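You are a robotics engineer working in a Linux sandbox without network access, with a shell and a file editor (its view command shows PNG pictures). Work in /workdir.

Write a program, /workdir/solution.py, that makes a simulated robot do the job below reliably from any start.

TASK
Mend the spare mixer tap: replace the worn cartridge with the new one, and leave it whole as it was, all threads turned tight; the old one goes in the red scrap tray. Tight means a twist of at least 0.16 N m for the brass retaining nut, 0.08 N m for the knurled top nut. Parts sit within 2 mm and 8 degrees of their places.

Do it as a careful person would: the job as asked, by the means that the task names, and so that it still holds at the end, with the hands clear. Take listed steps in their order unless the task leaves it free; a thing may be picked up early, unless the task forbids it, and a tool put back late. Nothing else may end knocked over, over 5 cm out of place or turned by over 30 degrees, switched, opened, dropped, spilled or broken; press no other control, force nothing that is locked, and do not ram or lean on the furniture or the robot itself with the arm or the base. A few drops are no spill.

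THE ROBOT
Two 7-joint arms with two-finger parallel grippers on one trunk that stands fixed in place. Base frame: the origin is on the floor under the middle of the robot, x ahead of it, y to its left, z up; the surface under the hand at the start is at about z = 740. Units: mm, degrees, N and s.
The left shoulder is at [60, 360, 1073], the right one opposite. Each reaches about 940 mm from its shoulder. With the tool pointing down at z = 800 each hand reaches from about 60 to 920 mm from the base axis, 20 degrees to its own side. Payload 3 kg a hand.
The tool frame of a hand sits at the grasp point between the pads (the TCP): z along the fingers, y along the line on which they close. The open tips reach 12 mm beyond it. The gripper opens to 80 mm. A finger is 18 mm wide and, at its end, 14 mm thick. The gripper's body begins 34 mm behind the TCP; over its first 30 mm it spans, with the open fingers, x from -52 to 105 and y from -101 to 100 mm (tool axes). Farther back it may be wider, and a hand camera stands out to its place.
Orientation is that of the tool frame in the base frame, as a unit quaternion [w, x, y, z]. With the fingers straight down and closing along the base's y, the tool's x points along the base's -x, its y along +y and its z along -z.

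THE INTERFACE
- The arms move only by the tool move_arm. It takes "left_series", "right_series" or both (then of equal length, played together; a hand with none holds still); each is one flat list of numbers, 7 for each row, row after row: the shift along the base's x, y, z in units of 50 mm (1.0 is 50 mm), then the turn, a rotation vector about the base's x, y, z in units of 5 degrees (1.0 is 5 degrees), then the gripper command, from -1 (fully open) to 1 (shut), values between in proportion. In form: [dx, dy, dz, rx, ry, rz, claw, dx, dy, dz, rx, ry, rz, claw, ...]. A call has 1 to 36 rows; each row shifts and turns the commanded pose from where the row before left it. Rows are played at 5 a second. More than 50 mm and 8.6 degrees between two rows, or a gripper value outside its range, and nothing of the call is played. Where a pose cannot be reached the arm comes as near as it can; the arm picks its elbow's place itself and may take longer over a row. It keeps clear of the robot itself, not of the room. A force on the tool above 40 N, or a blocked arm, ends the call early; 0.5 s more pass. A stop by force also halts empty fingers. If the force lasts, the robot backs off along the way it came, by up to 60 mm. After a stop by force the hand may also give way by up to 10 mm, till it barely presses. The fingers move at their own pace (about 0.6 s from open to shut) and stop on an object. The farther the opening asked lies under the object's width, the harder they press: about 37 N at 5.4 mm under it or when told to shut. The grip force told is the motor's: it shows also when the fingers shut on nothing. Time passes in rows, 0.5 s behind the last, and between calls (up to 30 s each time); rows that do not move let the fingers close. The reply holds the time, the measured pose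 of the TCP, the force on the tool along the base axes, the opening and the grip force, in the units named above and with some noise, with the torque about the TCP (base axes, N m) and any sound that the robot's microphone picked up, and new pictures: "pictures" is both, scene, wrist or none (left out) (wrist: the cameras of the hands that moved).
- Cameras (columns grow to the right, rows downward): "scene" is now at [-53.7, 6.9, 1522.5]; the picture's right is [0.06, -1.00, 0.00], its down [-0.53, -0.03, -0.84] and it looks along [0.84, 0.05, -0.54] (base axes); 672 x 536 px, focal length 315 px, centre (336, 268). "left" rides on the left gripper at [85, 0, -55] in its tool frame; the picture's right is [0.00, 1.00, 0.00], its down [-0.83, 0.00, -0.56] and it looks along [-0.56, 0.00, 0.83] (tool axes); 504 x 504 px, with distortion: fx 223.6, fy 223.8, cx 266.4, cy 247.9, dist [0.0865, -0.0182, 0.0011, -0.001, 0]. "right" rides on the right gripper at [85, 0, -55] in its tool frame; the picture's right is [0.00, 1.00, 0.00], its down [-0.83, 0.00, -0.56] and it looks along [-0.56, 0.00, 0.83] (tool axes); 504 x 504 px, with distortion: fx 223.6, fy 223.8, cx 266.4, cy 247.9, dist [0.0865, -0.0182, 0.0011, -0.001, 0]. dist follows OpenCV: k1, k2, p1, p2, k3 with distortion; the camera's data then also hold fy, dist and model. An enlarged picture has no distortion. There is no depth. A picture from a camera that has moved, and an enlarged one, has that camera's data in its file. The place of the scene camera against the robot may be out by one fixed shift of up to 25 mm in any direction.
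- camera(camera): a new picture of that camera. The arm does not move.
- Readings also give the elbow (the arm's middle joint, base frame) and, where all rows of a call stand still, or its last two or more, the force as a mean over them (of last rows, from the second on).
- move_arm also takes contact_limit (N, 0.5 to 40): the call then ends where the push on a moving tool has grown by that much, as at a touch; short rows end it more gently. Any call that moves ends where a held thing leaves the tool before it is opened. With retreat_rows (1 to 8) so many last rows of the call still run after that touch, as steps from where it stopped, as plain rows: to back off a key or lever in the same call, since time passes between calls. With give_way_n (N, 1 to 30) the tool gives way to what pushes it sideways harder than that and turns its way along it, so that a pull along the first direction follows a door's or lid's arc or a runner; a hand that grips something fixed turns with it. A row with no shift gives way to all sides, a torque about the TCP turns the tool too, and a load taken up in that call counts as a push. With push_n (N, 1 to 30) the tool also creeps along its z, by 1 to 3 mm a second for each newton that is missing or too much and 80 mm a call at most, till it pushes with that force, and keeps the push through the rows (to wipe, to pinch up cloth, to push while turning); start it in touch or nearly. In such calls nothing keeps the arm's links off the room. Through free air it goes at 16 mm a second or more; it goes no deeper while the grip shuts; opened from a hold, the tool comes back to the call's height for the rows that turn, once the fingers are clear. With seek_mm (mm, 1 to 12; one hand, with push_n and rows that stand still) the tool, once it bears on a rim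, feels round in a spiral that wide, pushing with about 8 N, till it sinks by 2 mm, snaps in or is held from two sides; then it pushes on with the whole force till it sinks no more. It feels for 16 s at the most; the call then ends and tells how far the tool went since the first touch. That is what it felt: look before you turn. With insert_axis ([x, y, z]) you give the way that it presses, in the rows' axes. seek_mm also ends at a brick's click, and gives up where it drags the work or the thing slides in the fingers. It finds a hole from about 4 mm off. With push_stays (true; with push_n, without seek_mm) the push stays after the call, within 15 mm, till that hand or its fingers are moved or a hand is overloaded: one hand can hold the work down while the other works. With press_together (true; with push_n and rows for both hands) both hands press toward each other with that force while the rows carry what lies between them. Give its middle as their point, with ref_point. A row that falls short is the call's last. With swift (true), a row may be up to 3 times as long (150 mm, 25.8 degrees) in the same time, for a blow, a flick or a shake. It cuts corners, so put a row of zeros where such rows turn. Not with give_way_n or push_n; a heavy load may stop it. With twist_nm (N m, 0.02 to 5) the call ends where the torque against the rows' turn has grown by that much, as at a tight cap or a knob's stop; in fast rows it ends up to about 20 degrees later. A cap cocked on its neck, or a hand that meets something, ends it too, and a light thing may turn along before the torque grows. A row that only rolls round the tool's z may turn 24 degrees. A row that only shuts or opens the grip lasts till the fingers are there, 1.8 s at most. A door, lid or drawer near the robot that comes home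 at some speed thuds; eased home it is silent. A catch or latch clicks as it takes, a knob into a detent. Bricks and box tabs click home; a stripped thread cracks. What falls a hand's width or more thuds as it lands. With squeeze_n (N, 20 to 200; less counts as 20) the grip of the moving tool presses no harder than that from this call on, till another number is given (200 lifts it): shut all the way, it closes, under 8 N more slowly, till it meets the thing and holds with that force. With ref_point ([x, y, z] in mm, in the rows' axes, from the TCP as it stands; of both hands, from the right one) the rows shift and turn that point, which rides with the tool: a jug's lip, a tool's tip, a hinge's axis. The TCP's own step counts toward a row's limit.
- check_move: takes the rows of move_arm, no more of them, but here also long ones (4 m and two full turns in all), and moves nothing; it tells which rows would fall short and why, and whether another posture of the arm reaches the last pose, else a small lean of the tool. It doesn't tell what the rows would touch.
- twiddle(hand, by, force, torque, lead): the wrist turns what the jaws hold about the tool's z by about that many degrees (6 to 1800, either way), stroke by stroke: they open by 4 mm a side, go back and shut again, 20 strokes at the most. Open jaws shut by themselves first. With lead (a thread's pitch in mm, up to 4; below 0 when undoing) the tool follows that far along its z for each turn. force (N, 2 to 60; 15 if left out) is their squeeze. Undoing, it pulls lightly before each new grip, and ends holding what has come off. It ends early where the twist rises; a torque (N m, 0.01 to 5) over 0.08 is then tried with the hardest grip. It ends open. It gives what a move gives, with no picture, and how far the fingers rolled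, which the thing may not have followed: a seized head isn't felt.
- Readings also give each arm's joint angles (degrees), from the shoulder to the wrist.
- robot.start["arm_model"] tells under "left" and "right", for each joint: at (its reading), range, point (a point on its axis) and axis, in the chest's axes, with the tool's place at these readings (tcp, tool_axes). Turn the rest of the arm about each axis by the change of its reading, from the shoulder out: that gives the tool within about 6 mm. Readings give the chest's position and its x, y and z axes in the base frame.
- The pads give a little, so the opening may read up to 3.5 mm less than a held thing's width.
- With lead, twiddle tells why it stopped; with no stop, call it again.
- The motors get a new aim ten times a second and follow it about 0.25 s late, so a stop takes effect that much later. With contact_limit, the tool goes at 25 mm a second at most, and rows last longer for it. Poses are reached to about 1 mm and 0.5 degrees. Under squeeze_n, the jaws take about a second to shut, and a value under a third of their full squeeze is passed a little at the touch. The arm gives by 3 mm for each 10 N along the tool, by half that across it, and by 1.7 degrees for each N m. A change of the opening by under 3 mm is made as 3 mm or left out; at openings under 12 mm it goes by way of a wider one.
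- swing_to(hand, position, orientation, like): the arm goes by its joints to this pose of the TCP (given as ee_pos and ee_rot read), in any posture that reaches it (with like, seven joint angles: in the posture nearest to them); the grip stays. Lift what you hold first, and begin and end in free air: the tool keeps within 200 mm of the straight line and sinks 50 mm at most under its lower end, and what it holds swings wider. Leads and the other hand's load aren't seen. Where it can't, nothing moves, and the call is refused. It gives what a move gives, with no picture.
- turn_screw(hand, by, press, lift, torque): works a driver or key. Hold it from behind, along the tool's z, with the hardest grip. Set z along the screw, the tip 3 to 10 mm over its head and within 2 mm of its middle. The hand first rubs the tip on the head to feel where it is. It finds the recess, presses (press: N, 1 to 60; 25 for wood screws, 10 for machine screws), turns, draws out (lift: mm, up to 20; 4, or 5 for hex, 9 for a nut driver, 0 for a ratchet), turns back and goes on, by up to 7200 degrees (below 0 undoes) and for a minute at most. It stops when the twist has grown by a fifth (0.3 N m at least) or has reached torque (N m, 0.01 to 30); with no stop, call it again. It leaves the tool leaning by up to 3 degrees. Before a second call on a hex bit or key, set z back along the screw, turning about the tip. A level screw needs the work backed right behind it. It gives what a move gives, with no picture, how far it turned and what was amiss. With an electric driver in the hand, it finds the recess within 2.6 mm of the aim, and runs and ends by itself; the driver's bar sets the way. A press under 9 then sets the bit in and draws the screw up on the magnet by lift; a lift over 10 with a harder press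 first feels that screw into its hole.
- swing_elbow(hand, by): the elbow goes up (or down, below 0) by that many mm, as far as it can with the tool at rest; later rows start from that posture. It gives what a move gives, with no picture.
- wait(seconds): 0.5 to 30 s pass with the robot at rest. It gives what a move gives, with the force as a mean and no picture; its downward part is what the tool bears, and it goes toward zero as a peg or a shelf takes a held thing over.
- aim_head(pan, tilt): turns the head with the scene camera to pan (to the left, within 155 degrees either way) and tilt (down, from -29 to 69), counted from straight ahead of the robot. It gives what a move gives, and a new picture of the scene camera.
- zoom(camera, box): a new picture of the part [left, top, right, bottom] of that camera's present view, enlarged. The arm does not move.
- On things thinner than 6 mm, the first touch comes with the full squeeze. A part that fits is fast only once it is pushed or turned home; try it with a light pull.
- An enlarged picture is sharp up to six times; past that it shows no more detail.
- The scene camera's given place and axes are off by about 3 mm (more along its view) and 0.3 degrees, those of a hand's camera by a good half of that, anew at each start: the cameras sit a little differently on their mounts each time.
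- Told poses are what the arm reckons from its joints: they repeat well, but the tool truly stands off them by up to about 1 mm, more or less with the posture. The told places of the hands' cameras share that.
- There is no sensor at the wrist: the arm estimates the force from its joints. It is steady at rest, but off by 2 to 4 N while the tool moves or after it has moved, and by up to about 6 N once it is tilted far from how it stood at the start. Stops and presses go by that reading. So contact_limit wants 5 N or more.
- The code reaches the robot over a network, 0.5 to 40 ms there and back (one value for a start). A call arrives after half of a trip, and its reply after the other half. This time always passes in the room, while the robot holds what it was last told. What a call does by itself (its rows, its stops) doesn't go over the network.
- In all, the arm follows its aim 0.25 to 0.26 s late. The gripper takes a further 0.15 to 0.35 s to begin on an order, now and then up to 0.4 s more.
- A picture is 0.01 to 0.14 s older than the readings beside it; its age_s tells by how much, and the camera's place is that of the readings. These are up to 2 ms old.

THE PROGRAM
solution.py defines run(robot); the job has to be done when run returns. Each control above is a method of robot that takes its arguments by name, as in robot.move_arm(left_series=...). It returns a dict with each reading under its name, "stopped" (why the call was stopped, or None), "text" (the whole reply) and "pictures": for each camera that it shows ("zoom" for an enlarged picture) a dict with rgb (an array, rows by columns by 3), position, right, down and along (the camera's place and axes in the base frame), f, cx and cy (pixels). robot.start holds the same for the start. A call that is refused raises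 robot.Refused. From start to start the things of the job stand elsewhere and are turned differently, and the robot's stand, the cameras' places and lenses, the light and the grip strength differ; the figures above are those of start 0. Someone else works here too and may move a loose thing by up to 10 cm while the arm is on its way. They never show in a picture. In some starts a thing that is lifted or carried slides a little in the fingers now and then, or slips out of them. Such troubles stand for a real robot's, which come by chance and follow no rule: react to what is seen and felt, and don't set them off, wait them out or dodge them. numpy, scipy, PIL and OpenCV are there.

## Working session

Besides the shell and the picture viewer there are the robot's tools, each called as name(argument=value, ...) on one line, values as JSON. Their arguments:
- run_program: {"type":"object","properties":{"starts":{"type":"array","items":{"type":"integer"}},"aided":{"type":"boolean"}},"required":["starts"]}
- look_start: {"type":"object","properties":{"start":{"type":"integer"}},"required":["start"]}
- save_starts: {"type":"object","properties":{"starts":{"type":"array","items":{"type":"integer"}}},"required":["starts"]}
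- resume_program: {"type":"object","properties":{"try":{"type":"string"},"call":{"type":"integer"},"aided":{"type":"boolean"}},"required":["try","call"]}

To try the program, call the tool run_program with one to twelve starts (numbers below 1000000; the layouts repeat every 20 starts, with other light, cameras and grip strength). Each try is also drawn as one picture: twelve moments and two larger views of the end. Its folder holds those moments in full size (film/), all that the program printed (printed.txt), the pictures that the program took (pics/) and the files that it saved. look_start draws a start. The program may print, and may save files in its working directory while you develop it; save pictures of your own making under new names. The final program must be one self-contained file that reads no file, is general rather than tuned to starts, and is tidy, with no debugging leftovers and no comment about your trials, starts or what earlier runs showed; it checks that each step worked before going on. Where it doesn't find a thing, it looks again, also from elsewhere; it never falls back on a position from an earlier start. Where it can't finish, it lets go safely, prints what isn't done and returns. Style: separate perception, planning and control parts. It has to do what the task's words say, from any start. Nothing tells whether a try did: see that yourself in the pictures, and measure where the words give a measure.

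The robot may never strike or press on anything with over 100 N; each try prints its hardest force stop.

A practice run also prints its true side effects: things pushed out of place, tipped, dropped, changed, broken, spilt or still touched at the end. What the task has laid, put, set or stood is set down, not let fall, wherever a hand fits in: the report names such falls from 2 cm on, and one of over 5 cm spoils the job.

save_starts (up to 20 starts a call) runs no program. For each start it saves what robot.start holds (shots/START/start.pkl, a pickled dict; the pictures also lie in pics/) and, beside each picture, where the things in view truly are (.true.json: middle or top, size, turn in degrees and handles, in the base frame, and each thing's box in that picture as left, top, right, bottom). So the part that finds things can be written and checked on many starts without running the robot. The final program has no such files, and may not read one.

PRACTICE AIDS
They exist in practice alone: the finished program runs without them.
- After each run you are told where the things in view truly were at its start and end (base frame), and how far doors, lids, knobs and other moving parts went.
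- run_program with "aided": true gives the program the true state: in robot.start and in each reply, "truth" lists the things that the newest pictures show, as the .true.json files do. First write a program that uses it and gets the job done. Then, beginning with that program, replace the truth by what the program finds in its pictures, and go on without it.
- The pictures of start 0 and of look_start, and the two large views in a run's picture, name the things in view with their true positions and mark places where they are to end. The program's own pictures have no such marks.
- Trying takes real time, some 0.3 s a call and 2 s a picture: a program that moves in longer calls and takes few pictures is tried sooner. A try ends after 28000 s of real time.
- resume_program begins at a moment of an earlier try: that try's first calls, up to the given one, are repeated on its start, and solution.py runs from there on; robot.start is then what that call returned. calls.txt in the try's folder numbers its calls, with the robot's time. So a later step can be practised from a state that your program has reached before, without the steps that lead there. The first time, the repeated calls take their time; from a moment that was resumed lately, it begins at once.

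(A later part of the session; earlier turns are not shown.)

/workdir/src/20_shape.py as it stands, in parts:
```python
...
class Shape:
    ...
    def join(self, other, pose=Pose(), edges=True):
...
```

```bash
cd /workdir && cat lg.sh; for s in 22 89; do echo "=== $s"; sed -n '/install new/,/install brass/p' runs/050_start$s/log.txt | sed -n '/= held/,$p' | grep -v '^    #' | cut -c1-220; done
```

```text
#!/bin/bash
# lg.sh run from to : compact log between call numbers
awk -v a=${2:-0} -v b=${3:-9999} '/^  [0-9]+ /{n=$1} /^Traceback/{exit} n>=a&&n<=b' /workdir/runs/$1/log.txt | grep -v ' wait ' | sed -E "s/stopped in row ([0-9]+) \([a-z]+ hand\): the force on the tool changed.{0,60}/STOPF \1/; s/stopped in row ([0-9]+) \([a-z]+ hand\): the torque grew.{0,70}/STOPT \1/; s/contact_limit/cl/; s/[{}']//g; s/ +/ /g; s/ move / /; s/\([0-9]+ guesses 0\.[0-9]s\)//; s/\[ /[/g" | cut -c1-${W:-230}
=== 22
   = held new cartridge [-1.09 -0.03 54.67] [-0.14 -0.39  1.62]
  157 move l n1  t 270.1 [808.5 135.8 942.5] yaw -3.6 tilt 0.5 q7 13.4 F [2.3, 2.9, -3.5] Tz -0.09 w 24.8 g 37.0 
  158 wait l n0  t 271.1 [808.5 135.8 942.5] yaw -3.6 tilt 0.5 q7 13.4 F [2.3, 3.0, -3.5] Tz -0.09 w 24.8 g 36.7 
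  159 move l n10 {'contact_limit': 12} t 273.7 [807.7 135.8 914.3] yaw -3.6 tilt 0.5 q7 13.5 F [1.4, 0.8, -2.6] Tz 0.14 w 24.8 g 36.9 
  160 move l n1 {'contact_limit': 20} t 274.4 [807.2 135.7 911.7] yaw -3.6 tilt 0.4 q7 13.5 F [0.4, 1.7, -0.6] Tz 0.04 w 24.8 g 36.9 
  161 move l n1 {'contact_limit': 20} t 275.1 [807.7 135.6 908.8] yaw -3.6 tilt 0.4 q7 13.5 F [1.9, 1.8, -1.2] Tz 0.15 w 24.8 g 36.9 
  162 move l n1 {'contact_limit': 20} t 275.9 [807.7 135.6 906.7] yaw -3.6 tilt 0.5 q7 13.5 F [1.4, 1.1, 0.1] Tz 0.15 w 24.8 g 37.4 
  163 move l n1 {'contact_limit': 20} t 276.6 [807.7 135.6 906.7] yaw -3.6 tilt 0.5 q7 13.5 F [0.0, 1.6, 3.8] Tz 0.14 w 24.8 g 36.8 
  164 move l n1 {'contact_limit': 20} t 277.3 [807.5 135.8 906.5] yaw -3.7 tilt 0.3 q7 13.4 F [1.9, 1.2, 6.7] Tz 0.09 w 24.8 g 37.3 
  165 move l n1 {'contact_limit': 20} t 278.1 [807.5 135.9 904.6] yaw -3.7 tilt 0.3 q7 13.4 F [1.8, 2.6, 6.1] Tz -0.06 w 24.8 g 36.6 
  166 move l n1 {'contact_limit': 20} t 278.8 [807.6 136.  901.9] yaw -3.7 tilt 0.3 q7 13.4 F [1.9, 2.0, 6.9] Tz 0.14 w 24.8 g 36.7 
  167 move l n1 {'contact_limit': 20} t 279.5 [807.6 135.8 900.4] yaw -3.7 tilt 0.3 q7 13.5 F [0.8, 2.3, 8.0] Tz 0.07 w 24.8 g 37.0 
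  168 move l n1 {'contact_limit': 20} t 280.2 [807.4 135.8 898.8] yaw -3.7 tilt 0.0 q7 13.5 F [1.6, 0.3, 7.9] Tz 0.08 w 24.8 g 37.1 
  169 move l n1 {'contact_limit': 20} t 281.0 [807.4 135.7 897.3] yaw -3.7 tilt 0.2 q7 13.6 F [2.9, -0.2, 8.8] Tz 0.16 w 24.8 g 37.4 
  170 move l n1 {'contact_limit': 20} t 281.7 [807.4 135.8 894.5] yaw -3.7 tilt 0.2 q7 13.6 F [4.7, -0.8, 11.7] Tz 0.19 w 24.8 g 36.9 
  171 move l n1 {'contact_limit': 20} t 282.4 [807.3 135.9 891.9] yaw -3.7 tilt 0.2 q7 13.6 F [4.4, 0.2, 9.9] Tz -0.07 w 24.8 g 36.8 
  172 move l n1 {'contact_limit': 20} t 283.1 [807.3 135.8 889.6] yaw -3.7 tilt 0.2 q7 13.6 F [2.3, 0.8, 8.3] Tz -0.1 w 24.8 g 37.4 
  173 move l n1 {'contact_limit': 20} t 283.9 [807.3 135.8 887.3] yaw -3.7 tilt 0.2 q7 13.6 F [1.7, 0.3, 8.8] Tz 0.04 w 24.8 g 37.1 
  174 move l n1 {'contact_limit': 20} t 284.6 [807.3 135.7 884.6] yaw -3.7 tilt 0.2 q7 13.6 F [3.5, -0.3, 10.3] Tz 0.09 w 24.8 g 37.6 
  175 move l n1 {'contact_limit': 20} t 285.3 [807.5 135.9 882.1] yaw -3.7 tilt 0.2 q7 13.6 F [2.4, 0.8, 9.7] Tz 0.01 w 24.8 g 36.9 
  176 move l n1 {'contact_limit': 20} t 286.1 [807.5 135.5 881. ] yaw -3.7 tilt 0.1 q7 13.6 F [1.7, 0.4, 13.2] Tz 0.07 w 24.8 g 37.2 
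  177 move l n1 {'contact_limit': 20} t 286.8 [807.6 135.4 881. ] yaw -3.7 tilt 0.1 q7 13.6 F [0.8, 0.9, 16.9] Tz 0.07 w 24.8 g 36.7 
  178 move l n1 {'contact_limit': 20} t 287.5 [807.6 135.4 881. ] yaw -3.6 tilt 0.2 q7 13.6 F [3.1, 0.6, 19.7] Tz 0.08 w 24.8 g 36.8 
  179 move l n30 {'contact_limit': 20} t 294.1 [807.7 135.7 880.7] yaw -4.2 tilt 0.3 q7 12.9 F [5.4, -1.0, 10.3] Tz -0.46 w 24.6 g 36.9 
  180 move l n1 {'contact_limit': 20} t 294.8 [807.7 135.7 880.7] yaw -4.2 tilt 0.2 q7 13.0 F [2.6, -0.4, 14.9] Tz -0.38 w 24.8 g 36.6 
  181 move l n1 {'contact_limit': 20} t 295.5 [807.7 135.7 880.7] yaw -4.2 tilt 0.3 q7 13.1 F [4.2, -0.3, 17.5] Tz -0.45 w 24.8 g 37.1 
  182 move l n4 {'contact_limit': 40} t 297.6 [807.8 135.7 880.8] yaw -4.0 tilt 0.5 q7 13.2 F [1.9, 0.5, -3.9] Tz -0.23 w 24.6 g 37.4 
   = put [-0.3  -0.06 -0.59]
  183 move l n5  t 300.1 [807.8 136.  943.1] yaw -3.6 tilt 0.4 q7 13.6 F [0.6, 1.1, -2.1] Tz 0.08 w 40.5 g 0.1 
  184 move l n2  t 301.4 [808.6 136.2 945. ] yaw -2.1 tilt 0.3 q7 15.0 F [1.0, 1.3, -0.7] Tz -0.05 w 65.5 g 0.0 
  185 wait l n0  t 302.4 [808.7 136.2 944.6] yaw -2.2 tilt 0.3 q7 15.0 F [0.8, 1.3, -0.7] Tz -0.06 w 65.5 g 0.0 
   = seat new cartridge [ 0.26  0.19 86.61] yaw 3.3 tilt 0.0 tap [809.25 135.86 740.01] yaw -2.2 tilt 0.0
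> install brass nut
=== 89
   = held new cartridge [-0.26  0.02 55.35] [-0.01 -0.39  0.55]
  166 move l n1  t 277.2 [702.7 305.3 943.7] yaw 4.2 tilt 0.5 q7 7.5 F [1.4, 0.1, -0.2] Tz 0.08 w 24.8 g 43.6 
  167 wait l n0  t 278.2 [702.7 305.4 944.3] yaw 4.0 tilt 0.3 q7 7.4 F [1.4, 0.1, 0.0] Tz 0.14 w 24.8 g 43.4 
  168 move l n11 {'contact_limit': 12} t 281.0 [703.  305.6 914.5] yaw 4.0 tilt 0.3 q7 6.5 F [2.5, 0.3, -0.3] Tz 0.09 w 24.8 g 43.9 
  169 move l n1 {'contact_limit': 20} t 281.7 [702.  305.2 912.1] yaw 4.0 tilt 0.3 q7 6.5 F [2.1, -0.1, 0.1] Tz 0.09 w 24.8 g 44.0 
  170 move l n1 {'contact_limit': 20} t 282.5 [702.1 305.3 909.1] yaw 4.0 tilt 0.3 q7 6.5 F [2.0, -0.1, -0.2] Tz 0.06 w 24.8 g 44.1 
  171 move l n1 {'contact_limit': 20} t 283.2 [702.2 305.3 907.3] yaw 4.0 tilt 0.3 q7 6.5 F [2.3, 0.5, 0.4] Tz 0.03 w 24.8 g 43.9 
  172 move l n1 {'contact_limit': 20} t 284.0 [702.2 305.3 907.3] yaw 4.0 tilt 0.3 q7 6.5 F [-0.1, 0.8, 6.2] Tz 0.0 w 24.8 g 44.6 
  173 move l n1 {'contact_limit': 20} t 284.7 [702.1 305.3 907.1] yaw 4.0 tilt 0.2 q7 6.5 F [1.5, 1.0, 8.8] Tz 0.02 w 24.8 g 43.9 
  174 move l n1 {'contact_limit': 20} t 285.5 [702.1 305.4 905.2] yaw 4.0 tilt 0.2 q7 6.4 F [2.0, 0.1, 9.4] Tz 0.01 w 24.8 g 43.4 
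  175 move l n1 {'contact_limit': 20} t 286.2 [701.8 305.5 902.3] yaw 4.0 tilt 0.1 q7 6.4 F [1.5, 0.9, 9.5] Tz -0.01 w 24.8 g 43.5 
  176 move l n1 {'contact_limit': 20} t 287.0 [702.1 305.7 901.5] yaw 4.0 tilt 0.2 q7 6.3 F [0.8, -0.2, 12.3] Tz -0.04 w 24.8 g 43.9 
  177 move l n1 {'contact_limit': 20} t 287.7 [701.8 305.7 899.8] yaw 4.0 tilt 0.2 q7 6.3 F [2.3, 0.2, 13.2] Tz -0.03 w 24.8 g 43.9 
  178 move l n1 {'contact_limit': 20} t 288.5 [701.7 305.7 897.2] yaw 4.0 tilt 0.3 q7 6.3 F [3.0, -0.3, 13.6] Tz -0.06 w 24.8 g 43.9 
  179 move l n1 {'contact_limit': 20} t 289.2 [701.8 305.6 894.6] yaw 4.0 tilt 0.3 q7 6.3 F [3.2, 0.0, 13.6] Tz -0.02 w 24.8 g 44.6 
  180 move l n1 {'contact_limit': 20} t 290.0 [701.9 305.6 891.9] yaw 4.0 tilt 0.3 q7 6.3 F [3.1, 0.1, 13.3] Tz -0.04 w 24.8 g 43.8 
  181 move l n1 {'contact_limit': 20} t 290.7 [701.8 305.5 889.1] yaw 4.0 tilt 0.3 q7 6.3 F [3.3, 0.1, 12.7] Tz -0.02 w 24.8 g 44.3 
  182 move l n1 {'contact_limit': 20} t 291.5 [701.7 305.4 887.2] yaw 4.0 tilt 0.2 q7 6.3 F [3.1, 0.0, 13.0] Tz -0.01 w 24.8 g 44.1 
  183 move l n1 {'contact_limit': 20} t 292.2 [701.9 305.3 884.5] yaw 4.0 tilt 0.2 q7 6.3 F [2.7, 0.1, 13.2] Tz -0.01 w 24.8 g 43.6 
  184 move l n1 {'contact_limit': 20} t 293.0 [701.9 305.5 883. ] yaw 4.0 tilt 0.3 q7 6.2 F [2.4, 0.3, 15.0] Tz 0.01 w 24.8 g 43.7 
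  185 move l n1 {'contact_limit': 20} t 293.7 [702.2 305.3 881.6] yaw 4.1 tilt 0.3 q7 6.3 F [1.8, -0.3, 17.0] Tz 0.04 w 24.8 g 43.7 
  186 move l n1 {'contact_limit': 20} t 294.4 [702.2 305.3 881.6] yaw 4.1 tilt 0.4 q7 6.3 F [2.3, 0.2, 20.4] Tz 0.01 w 24.8 g 44.1 
  187 move l n1 {'contact_limit': 20} t 295.2 [702.3 305.3 881.6] yaw 4.1 tilt 0.5 q7 6.3 F [0.1, 0.5, 25.7] Tz 0.0 w 24.8 g 44.5 
  188 move l n30 {'contact_limit': 20} t 301.8 [701.6 305.3 881.1] yaw 3.8 tilt 0.0 q7 6.2 F [1.5, -0.7, 15.1] Tz -0.28 w 24.4 g 43.8 
  189 move l n1 {'contact_limit': 20} t 302.5 [701.6 305.3 881.1] yaw 3.8 tilt 0.0 q7 6.2 F [0.4, -0.5, 18.8] Tz -0.28 w 24.4 g 43.8 
  190 move l n1 {'contact_limit': 20} t 303.3 [701.6 305.3 881.1] yaw 3.8 tilt 0.0 q7 6.2 F [-2.0, -0.2, 24.3] Tz -0.27 w 24.4 g 44.0 
  191 move l n4 {'contact_limit': 40} t 304.6 [701.8 305.2 881.1] yaw 4.1 tilt 0.5 q7 6.5 F [-0.7, -0.9, -1.5] Tz -0.11 w 24.4 g 43.8 
   = put [-0.87 -0.31 -0.83]
  192 move l n5  t 306.6 [703.  305.6 944.1] yaw 5.4 tilt 0.3 q7 8.2 F [1.4, -0.1, 1.1] Tz 0.04 w 40.7 g 0.2 
  193 move l n2  t 307.7 [703.1 305.5 944. ] yaw 4.9 tilt 0.3 q7 7.7 F [1.5, 0.1, 1.3] Tz 0.04 w 65.5 g 0.1 
  194 wait l n0  t 308.8 [703.1 305.6 944. ] yaw 5.0 tilt 0.3 q7 7.7 F [1.5, 0.1, 1.2] Tz 0.04 w 65.5 g 0.1 
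   = seat new cartridge [ 0.11 -0.21 86.77] yaw 3.7 tilt 0.0 tap [702.9  305.34 740.18] yaw 4.8 tilt 0.0
> install brass nut
```

```bash
cd /workdir && cat dev/tape.py; cat > dev/turns.py <<'EOF'
import pickle,sys,glob
for run in sys.argv[1:]:
  for d in sorted(glob.glob(f'runs/{run}')):
    T=pickle.load(open(f'{d}/tape.pkl','rb'))
    print('==',d)
    marks={}
    n=0
    for l in open(f'{d}/log.txt'):
        w=l.split()
        if l.startswith('  ') and w and w[0].isdigit(): n=int(w[0])
        if l.startswith('> install') or l.startswith('> stand'): marks[n]=l.strip()
    last=None; on=False
    for i,e in enumerate(T[1:],1):
        if i-1 in marks: print('  ',marks[i-1]); on=True
        tr=e[2].get('truth')
        if tr and on:
            items=tr if isinstance(tr,list) else sum([v if isinstance(v,list) else [v] for v in tr.values()],[])
            s={x['name']:x.get('turn',x.get('turned')) for x in items if x['name'] in('new cartridge','tap lever','spare mixer tap')}
            if s!=last: print('     ',i,s)
            last=s
EOF
python3 - <<'EOF'
import pickle
T=pickle.load(open('/workdir/runs/050_start22/tape.pkl','rb'))
for e in T[::-1]:
    if isinstance(e,tuple) and e[2].get('truth'):
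        print(e[2]['truth']); break
EOF
```

```text
"""views of a recorded run, with the calibrated mounts"""
from tune import *
import pickle
class FakeArm(Arm):
    def __init__(s,side,reply): s.side=side; s.reply=reply; s.load=None
def views(run):
    T=pickle.load(open(f'/workdir/runs/{run}/tape.pkl','rb')); last=T[0]; V={}; mount={}
    for h in('left','right'):
        l=T[0]['pictures'][h]; mount[h]=FakeArm(h,T[0]).pose.inverse()@Pose(l['position'],np.array([l[a] for a in('right','down','along')]).T)
    for n,(name,k,r) in enumerate(T[1:],1):
        if name!='zoom':
            if 'clock' in r: last=r
            continue
        h=k['camera']; a=FakeArm(h,last); z=dict(r['pictures']['zoom']); z['rgb']=cv2.imdecode(z['rgb'],1)
        v=View(z,a.pose@mount[h],Shape()); v.hand=a.pose; v.w=a.width; v.side=h; v.truth={t['name']:t for t in r.get('truth') or []}; v.n=n; V[n]=v
    for h in mount:
        vs=[v for v in V.values() if v.side==h]
        f=search(vs[:2],pads_shape(vs[0].w),[vs[0].hand],[7*X,7*Y,7*Z],SHIFTS,.8); m=f.pose.inverse()@vs[0].camera
        for v in vs: v.camera=v.hand@m; v.blocker=Shape().join(gripper_shape(v.w),v.hand)
    return V
[{'name': 'spare mixer tap', 'centre': [799.0, 135.0, 805.0], 'size': [160.0, 192.0, 128.0], 'yaw': -92.0, 'tilt': 0, 'foot_top_z': [741.0, 869.0]}, {'name': 'new cartridge', 'centre': [810.0, 134.0, 869.0], 'size': [35.0, 35.0, 82.0], 'yaw': -96.0, 'tilt': 0, 'foot_top_z': [827.0, 910.0]}, {'name': 'tap lever', 'centre': [778.0, 139.0, 899.0], 'size': [42.0, 106.0, 23.0], 'yaw': -99.0, 'tilt': 1, 'foot_top_z': [887.0, 911.0]}, {'name': 'dome cover', 'centre': [810.0, 135.0, 878.0], 'size': [49.0, 49.0, 18.0], 'yaw': -106.0, 'tilt': 0, 'foot_top_z': [869.0, 887.0]}, {'name': 'knurled top nut', 'centre': [810.0, 135.0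, 909.0], 'size': [23.0, 23.0, 14.0], 'yaw': -110.0, 'tilt': 0, 'foot_top_z': [902.0, 916.0]}, {'name': 'red scrap tray', 'top': [806.0, -174.0, 745.0], 'size': [150.0, 120.0], 'yaw': -99.0}]
```

```bash
cd /workdir && cat > dev/turns.py <<'EOF'
import pickle,sys,glob
for run in sys.argv[1:]:
  for d in sorted(glob.glob(f'runs/{run}')):
    T=pickle.load(open(f'{d}/tape.pkl','rb'))
    marks={}; n=0
    for l in open(f'{d}/log.txt'):
        w=l.split()
        if l.startswith('  ') and w and w[0].isdigit(): n=int(w[0])
        if l.startswith('> install') or l.startswith('> stand'): marks[n]=l.split()[-2 if 'nut' in l or 'cover' in l or 'cartr' in l else -1]
    out=[]; s={}; on=False
    for i,e in enumerate(T[1:],1):
        for x in e[2].get('truth') or []: s[x['name']]=x['yaw']
        if i in marks:
            w=lambda a,p:(a+p/2)%p-p/2
            if on: out.append(f"{on}:{w(s['new cartridge']-s['spare mixer tap'],180):+.0f}"+(f"/{w(s['tap lever']-s['spare mixer tap'],360):+.0f}" if on in('lever','top') else ''))
            on=marks[i]
    print(d[5:],' '.join(out))
EOF
python3 dev/turns.py '050_*' '049_*'
```

```text
050_start0 new:+3 brass:+3 brass:+3 brass:+3 dome:+3 lever:+3/+1 top:+3/+1
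050_start22 new:+3 brass:+3 dome:+3 lever:+3/+2 top:-4/-7
050_start47 new:+3 brass:+4 dome:+4 lever:+3/+3 top:+3/+3
050_start62 new:+4 brass:+3 dome:+3 lever:+3/+2 top:+2/-2
050_start8 new:+3 brass:+3 dome:+3 lever:+3/+68 lever:+3/+2 top:-2/-7
050_start81 new:+3 brass:+3 brass:+3 dome:+3 lever:+3/+2 top:+3/+0
050_start83 new:+3 brass:+3 dome:+3 lever:+3/+3 top:+3/+2
050_start84 new:+0 brass:+0 dome:+0 lever:+0/+0 top:+0/-2
050_start85 new:+4 brass:+4 dome:+4 lever:+4/+3 top:+4/+2
050_start86 new:+3 brass:+3 dome:+3 lever:+3/+2 top:+3/+2
050_start87 new:+3 brass:+3 dome:+3 lever:+3/+2 top:+3/+1
050_start89 new:+3 brass:+3 dome:+3 lever:+3/+2 top:-4/-8
049_start0 new:+3 brass:+3 dome:+3 lever:+3/+2 top:+4/+2
049_start2 new:+4 brass:+3 dome:+3 lever:+3/+2 top:+3/+2
049_start20 new:+3 brass:+3 dome:+3 lever:+3/+2 top:+3/+1
049_start22 new:+3 brass:+3 dome:+3 lever:+3/+2 top:+3/+2
049_start24 new:+3 brass:+3 dome:+3 lever:+3/+2 top:+3/+1
049_start25 new:+4 brass:+3 dome:+3 lever:+3/+2 top:+3/+1
049_start29 new:+3 brass:+3 dome:+3 lever:+3/+2 top:+3/+0
049_start4 new:+3 brass:+3 dome:+3 lever:+3/+2 top:+3/+1
049_start47 new:+3 new:-4 brass:-3 brass:-3 dome:-3 lever:-3/-3 top:-3/-4
049_start6 new:+3 brass:+3 dome:+3 dome:+3 lever:+3/+2 top:+3/+1
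049_start63 new:+3 brass:+3 dome:+3 lever:+3/+2 top:+3/+1
049_start8 new:-4 new:+3 new:-4 brass:-4 dome:-4 lever:-4/-3 top:-4/-5
```

```bash
cd /workdir && sed -n '/install top/,$p' runs/050_start22/log.txt | sed -n '/= put/,$p' | grep -v '^    #' | cut -c1-260; echo;  sed -n '/install lever/,/install top/p' runs/050_start8/log.txt | grep -v ' wait ' | cut -c1-220 | head -70
```

```text
   = put [ 0.14 -0.63  1.8 ]
  312 move l n6 {'squeeze_n': 200} t 480.9 [809.5 135.7 920.2] yaw 57.7 tilt 0.3 q7 71.4 F [4.8, -1.6, -0.2] Tz 0.12 w 22.3 g 36.4 
  313 move l n12 {'twist_nm': 0.5} t 483.9 [808.9 135.6 919.2] yaw 149.7 tilt 0.3 q7 -183.5 F [6.2, 0.8, -0.7] Tz 0.05 w 22.3 g 36.9 
  314 move l n14 {'squeeze_n': 200} t 488.8 [808.8 135.3 919.8] yaw 29.5 tilt 0.4 q7 44.5 F [2.8, 1.6, 0.0] Tz 0.03 w 22.3 g 36.5 
  315 move l n11 {'twist_nm': 0.5} t 491.6 [809.5 135.6 918.8] yaw 148.2 tilt 0.2 q7 -185.0 F [7.2, -0.1, 0.0] Tz -0.11 w 22.1 g 36.8 
  316 move l n14 {'squeeze_n': 200} t 496.7 [808.6 135.1 919.2] yaw 28.1 tilt 0.4 q7 43.1 F [2.6, 0.6, 0.6] Tz 0.04 w 22.1 g 37.2 
  317 move l n11 {'twist_nm': 0.5} t 499.4 [809.5 135.4 918.1] yaw 147.8 tilt 0.2 q7 -185.4 F [7.4, -0.4, -1.3] Tz 0.04 w 21.8 g 37.3 
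  318 move l n14 {'squeeze_n': 200} t 504.4 [808.8 134.9 917.9] yaw 27.8 tilt 0.4 q7 42.6 F [4.1, -0.2, -1.2] Tz 0.03 w 22.3 g 36.8 
  319 move l n11 {'twist_nm': 0.5} t 507.1 [809.9 135.2 917.4] yaw 148.2 tilt 0.3 q7 -185.1 F [11.0, -2.8, -1.1] Tz 0.01 w 22.3 g 37.2 
  320 move l n14 {'squeeze_n': 200} t 512.1 [809.1 135.1 917.8] yaw 28.4 tilt 0.4 q7 43.1 F [4.4, 1.2, -1.9] Tz -0.22 w 22.3 g 37.0 
  321 move l n11 {'twist_nm': 0.5} t 516.4 [809.6 135.3 916.7] yaw 148.3 tilt 0.3 q7 -185.1 F [5.0, -1.3, -1.4] Tz -0.02 w 22.3 g 37.0 
  322 move l n14 {'squeeze_n': 200} t 521.4 [808.7 135.1 917.6] yaw 28.2 tilt 0.5 q7 42.8 F [3.1, -1.3, 0.0] Tz 0.04 w 21.8 g 37.1 
  323 move l n7 {'twist_nm': 0.5} t 523.3 [809.5 136.  916.9] yaw -132.0 tilt 0.2 q7 -109.0 F [4.6, 0.2, -0.1] Tz 0.01 w 21.8 g 37.0 
  324 twid l n0 {'hand': 'left', 'by': 400, 'torque': 0.12, 'lead': 0.8} t 536.8 [809.5 136.2 916.5] yaw -118.6 tilt 0.3 q7 -96.4 F [0.5, 1.5, -0.1] Tz 0.03 w 34.6 g 0.0 ['heard: snap', 'fingers rolled: 32.0', 'strokes: 2', 'stopped: the twist at the wrist ros
  325 move l n9 {'squeeze_n': 200} t 540.0 [808.8 135.2 917. ] yaw 1.4 tilt 0.3 q7 17.5 F [1.4, -1.0, 0.1] Tz -0.01 w 21.8 g 37.0 
  326 twid l n0 {'hand': 'left', 'by': 400, 'torque': 0.12, 'lead': 0.8} t 551.9 [809.  135.2 916.7] yaw -6.2 tilt 0.3 q7 10.5 F [-0.8, 0.3, -0.4] Tz 0.13 w 34.4 g 0.2 ['fingers rolled: 2.0', 'strokes: 2', 'stopped: the twist at the wrist rose to the torque as
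  327 move l n8 {'squeeze_n': 200} t 554.8 [809.3 136.2 915.9] yaw 90.1 tilt 0.1 q7 101.8 F [1.6, -0.4, 0.0] Tz 0.02 w 22.5 g 36.7 
  328 move l n8  t 556.9 [809.2 135.3 916. ] yaw 31.1 tilt 0.3 q7 45.9 F [4.5, 0.6, -0.9] Tz 0.39 w 22.1 g 37.3 
  329 move l n5  t 559.0 [808.  136.  943.4] yaw -1.1 tilt 0.4 q7 15.2 F [1.2, 2.0, -1.3] Tz 0.08 w 38.0 g 0.0 
  330 move l n2  t 560.5 [809.2 135.8 943.2] yaw -2.2 tilt 0.4 q7 14.2 F [-0.4, 1.4, -0.3] Tz -0.04 w 65.9 g 0.1 
  331 wait l n0  t 561.6 [809.2 135.8 943.6] yaw -2.2 tilt 0.4 q7 14.2 F [-0.3, 1.4, -0.3] Tz -0.04 w 65.9 g 0.0 
   = seat top nut [  0.86  -0.49 160.16] yaw -0.3 tilt 0.0 tap [808.67 135.78 740.29] yaw -2.2 tilt 0.0
> stand_clear 
  334 move l n11  t 565.9 [ 420.5  419.5 1089.9] yaw -0.3 tilt 0.3 q7 -3.3 F [0.9, 1.4, -0.2] Tz -0.03 w 65.9 g 0.1 

> install lever
> pick_up lever 
   = grip left [492.46 -41.66 758.36] yaw -3.0 tilt 0.0 spin, lean [ 0. -0.] open 61.5
  261 move l n8  t 405.2 [492.2 -40.5 789.1] yaw -2.7 tilt 0.1 q7 43.5 F [-0.1, -1.2, 0.6] Tz 0.22 w 67.0 g 0.2 
    #263 fit_part<measure_loose score 0.94 [492.62 -41.51 744.7 ] yaw -2.6 tilt 0.0 (1 guesses 0.1s)
    #263 turned_to_handle<fit_part score 0.87 [492.5  -41.5  744.79] yaw -7.5 tilt 0.2 (117 guesses 0.1s)
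   = grip left [492.62 -41.51 758.5 ] yaw -2.6 tilt 0.0 spin, lean [ 0. -0.] open 61.5
  265 move l n2  t 408.6 [493.  -42.2 779.2] yaw -2.7 tilt 0.4 q7 43.3 F [-2.3, 0.3, -0.2] Tz 0.12 w 61.9 g 0.1 
  267 move l n6 {'contact_limit': 10} t 411.3 [492.9 -43.2 759.5] yaw -2.7 tilt 0.4 q7 43.5 F [-0.4, 0.0, 0.8] Tz 0.11 w 61.9 g 0.1 
  268 move l n1 {'squeeze_n': 200} t 412.9 [492.8 -43.3 759.2] yaw -2.7 tilt 0.4 q7 43.6 F [-0.6, -0.1, 0.5] Tz 0.1 w 41.4 g 34.7 
  269 move l n13 {'contact_limit': 15} t 416.1 [492.8 -42.7 780.8] yaw -2.7 tilt 0.4 q7 43.4 F [-1.1, -2.2, -3.4] Tz -0.14 w 41.4 g 35.4 
  270 move l n14  t 419.4 [697.7  67.8 950.4] yaw -2.9 tilt 0.3 q7 22.3 F [-0.8, -0.9, -0.5] Tz -0.08 w 41.4 g 34.9 
    #272 measure_stand<find_tap score 0.77 [697.02  70.11 743.58] yaw -2.5 tilt 0.0 (1 guesses 0.1s)
    #273 held_pose<check_load score 0.57 [695.13  69.13 937.04] yaw -3.9 tilt 0.4 (1 guesses 0.1s)
    #273 turned_to_handle<held_pose score 0.72 [697.19  68.29 935.67] yaw -71.1 tilt 0.5 (117 guesses 0.2s)
   = held lever [ 0.67  0.06 14.23] [  0.13  -0.31 -68.31]
  274 move l n9  t 423.2 [697.4  71.2 950.2] yaw 67.2 tilt 0.6 q7 87.4 F [-0.3, -1.1, -1.2] Tz 0.0 w 41.4 g 35.0 
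  276 move l n12 {'contact_limit': 12} t 427.1 [697.5  71.2 915.1] yaw 67.6 tilt 0.4 q7 87.5 F [-0.3, -1.1, 1.3] Tz 0.16 w 41.4 g 34.9 
  277 move l n1 {'contact_limit': 20} t 427.9 [697.6  70.9 913.2] yaw 67.6 tilt 0.4 q7 87.5 F [2.5, -1.4, 3.5] Tz 0.15 w 41.4 g 34.9 
  278 move l n1 {'contact_limit': 20} t 428.6 [697.7  70.6 913. ] yaw 67.6 tilt 0.5 q7 87.5 F [2.5, -2.3, 7.2] Tz 0.17 w 41.4 g 34.7 
  279 move l n1 {'contact_limit': 20} t 429.3 [697.7  70.6 913. ] yaw 67.6 tilt 0.5 q7 87.5 F [0.1, -1.3, 12.1] Tz 0.17 w 41.4 g 34.6 
  280 move l n1 {'contact_limit': 20} t 430.1 [697.5  70.6 912.9] yaw 67.6 tilt 0.7 q7 87.5 F [2.1, -1.0, 13.1] Tz 0.15 w 41.4 g 35.3 
  281 move l n1 {'contact_limit': 20} t 430.8 [697.5  70.6 912.9] yaw 67.6 tilt 0.7 q7 87.5 F [1.8, -1.0, 14.7] Tz 0.17 w 41.4 g 35.3 
  282 move l n30 {'contact_limit': 20} t 437.3 [697.5  70.6 912.9] yaw 67.2 tilt 0.8 q7 86.9 F [0.0, -1.3, 8.1] Tz 0.06 w 41.4 g 35.1 
  283 move l n1 {'contact_limit': 20} t 438.1 [697.4  70.7 912.9] yaw 67.2 tilt 0.9 q7 87.0 F [0.8, -1.1, 13.1] Tz 0.09 w 41.4 g 35.1 
  284 move l n1 {'contact_limit': 20} t 438.8 [697.4  70.6 912.9] yaw 67.3 tilt 0.7 q7 87.2 F [0.6, -1.1, 14.1] Tz 0.1 w 41.4 g 34.4 
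  285 move l n30 {'contact_limit': 20} t 445.3 [697.4  70.5 912.9] yaw 67.2 tilt 0.6 q7 87.4 F [-0.4, -1.3, 9.0] Tz 0.14 w 41.4 g 34.9 
  286 move l n1 {'contact_limit': 20} t 446.1 [697.4  70.6 912.9] yaw 67.3 tilt 0.8 q7 87.3 F [0.7, -1.1, 12.0] Tz 0.14 w 41.4 g 34.9 
  287 move l n1 {'contact_limit': 20} t 446.8 [697.4  70.6 912.9] yaw 67.3 tilt 0.8 q7 87.3 F [0.1, -0.9, 13.6] Tz 0.15 w 41.4 g 35.2 
  288 move l n1 {'contact_limit': 20} t 447.5 [697.4  70.6 912.9] yaw 67.3 tilt 0.9 q7 87.2 F [0.3, -2.3, 15.0] Tz 0.16 w 41.4 g 35.3 
  289 move l n3 {'contact_limit': 40} t 448.6 [697.4  70.8 913.1] yaw 67.2 tilt 0.6 q7 87.2 F [-0.3, -2.6, 0.0] Tz 0.13 w 41.4 g 35.1 
   = put [-0.24  0.06  7.46]
! install lever the lever does not go on
> free_hands 
  290 move r n1  t 449.8 [ 419.8 -420.  1089.9] yaw 0.2 tilt 0.2 q7 -4.1 F [-0.1, 1.9, -0.2] Tz 0.18 w 79.9 g 0.1 
  291 move l n14 {'contact_limit': 10} t 453.1 [697.8  71.2 948.2] yaw 67.2 tilt 0.5 q7 87.6 F [-1.2, -1.6, -3.3] Tz -0.07 w 41.4 g 34.6 
    #293 held_pose<check_load score 0.74 [697.3   70.55 933.64] yaw -2.7 tilt 0.1 (1 guesses 0.1s)
    #293 turned_to_handle<held_pose score 0.73 [697.31  70.6  933.61] yaw -141.1 tilt 0.1 (117 guesses 0.2s)
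   = held lever [ 0.67  0.07 14.19] [ -0.61  -0.13 151.76]
> install lever
  294 move l n9  t 456.7 [697.7  70.7 947.6] yaw -2.5 tilt 0.3 q7 22.7 F [-1.0, -0.7, 0.0] Tz 0.06 w 41.4 g 34.7 
    #296 measure_stand<find_tap score 0.35 [696.16  69.99 744.59] yaw -2.6 tilt 0.0 (1 guesses 0.1s)
    #296 measure_stand<find_tap score 0.34 [696.16  69.97 744.54] yaw -2.6 tilt 0.0 (5 guesses 0.2s)
    #297 sweep<measure_stand score 0.38 [697.09  69.79 744.41] yaw -2.7 tilt 0.0 (84 guesses 0.9s)
    #298 held_pose<check_load score 0.61 [696.89  70.72 933.5 ] yaw 148.7 tilt 0.3 (1 guesses 0.1s)
    #298 turned_to_handle<held_pose score 0.83 [696.9   70.69 933.49] yaw -4.1 tilt 0.3 (117 guesses 0.2s)
   = held lever [ 0.65  0.04 14.21] [-0.09 -0.52 -1.66]
  299 move l n1  t 460.1 [697.7  69.9 947.1] yaw 0.8 tilt 0.8 q7 25.7 F [-0.6, -0.3, 0.5] Tz 0.12 w 41.4 g 35.1 
  301 move l n12 {'contact_limit': 12} t 464.0 [698.4  69.9 914.4] yaw 0.8 tilt 0.7 q7 25.6 F [-0.9, -1.5, 1.0] Tz 0.04 w 41.4 g 34.9 
  302 move l n1 {'contact_limit': 20} t 464.8 [697.5  70.1 912.6] yaw 0.8 tilt 0.7 q7 25.7 F [-0.2, -1.0, 1.3] Tz 0.08 w 41.4 g 35.1 
  303 move l n1 {'contact_limit': 20} t 465.5 [698.1  70.  909. ] yaw 0.8 tilt 0.7 q7 25.7 F [1.4, -1.2, 0.7] Tz 0.12 w 41.4 g 35.1 
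  304 move l n1 {'contact_limit': 20} t 466.2 [698.1  69.8 907.1] yaw 0.8 tilt 0.7 q7 25.7 F [-0.8, -0.9, 1.7] Tz 0.14 w 41.4 g 35.3 
  305 move l n1 {'contact_limit': 20} t 467.0 [698.1  70.1 906.1] yaw 0.8 tilt 0.7 q7 25.6 F [-1.1, -1.5, 3.8] Tz 0.08 w 41.4 g 35.2 
  306 move l n1 {'contact_limit': 20} t 467.8 [698.1  70.1 906. ] yaw 0.8 tilt 0.5 q7 25.7 F [0.0, -0.7, 8.7] Tz 0.07 w 41.4 g 35.4 
  307 move l n1 {'contact_limit': 20} t 468.5 [698.1  70.  906. ] yaw 0.8 tilt 0.5 q7 25.7 F [-1.1, -0.4, 12.0] Tz 0.07 w 41.4 g 34.8 
  308 move l n2 {'contact_limit': 40} t 469.5 [698.1  70.  906.1] yaw 0.8 tilt 0.6 q7 25.7 F [-0.7, -1.3, 2.6] Tz 0.08 w 41.4 g 35.0 
   = put [0.08 0.05 0.49]
  309 move l n3  t 470.8 [697.8  70.3 947.9] yaw 0.8 tilt 0.6 q7 25.7 F [-0.6, -0.8, -1.1] Tz -0.05 w 57.4 g 0.1 
  310 move l n2  t 472.1 [697.7  70.2 948.8] yaw -2.7 tilt 0.4 q7 22.7 F [-0.5, 0.2, -0.4] Tz -0.06 w 66.4 g 0.0 
    #312 measure_stand<find_tap score 0.71 [697.02  70.18 745.14] yaw -2.6 tilt 0.0 (1 guesses 0.2s)
    #313 measure_neck<inspect score 0.80 [696.89  70.21 745.44] yaw -2.6 tilt 0.0 (1 guesses 0.1s)
    #313 fit_part<<genexpr> score 0.88 [696.73  70.16 892.61] yaw -1.2 tilt 0.0 (1 guesses 0.1s)
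    #313 turned_to_handle<fit_part score 0.78 [697.27  70.17 892.21] yaw -100.5 tilt 1.2 (117 guesses 0.3s)
    #313 fit_part<<genexpr> score 0.87 [697.65  70.11 891.9 ] yaw -1.5 tilt 2.0 (1 guesses 0.1s)
    #313 turned_to_handle<fit_part score 0.80 [697.31  70.15 892.18] yaw -90.4 tilt 1.2 (117 guesses 0.3s)
    #313 fit_part<<genexpr> score 0.65 [697.78  70.12 891.59] yaw -1.8 tilt 5.0 (1 guesses 0.1s)
    #313 turned_to_handle<fit_part score 0.80 [697.31  70.15 892.18] yaw -90.4 tilt 1.2 (117 guesses 0.3s)
   = seat lever [  0.61   0.   146.89] yaw 1.1 tilt 2.0 tap [697.04  70.13 745.02] yaw -2.6 tilt 0.0
> install top nut
```

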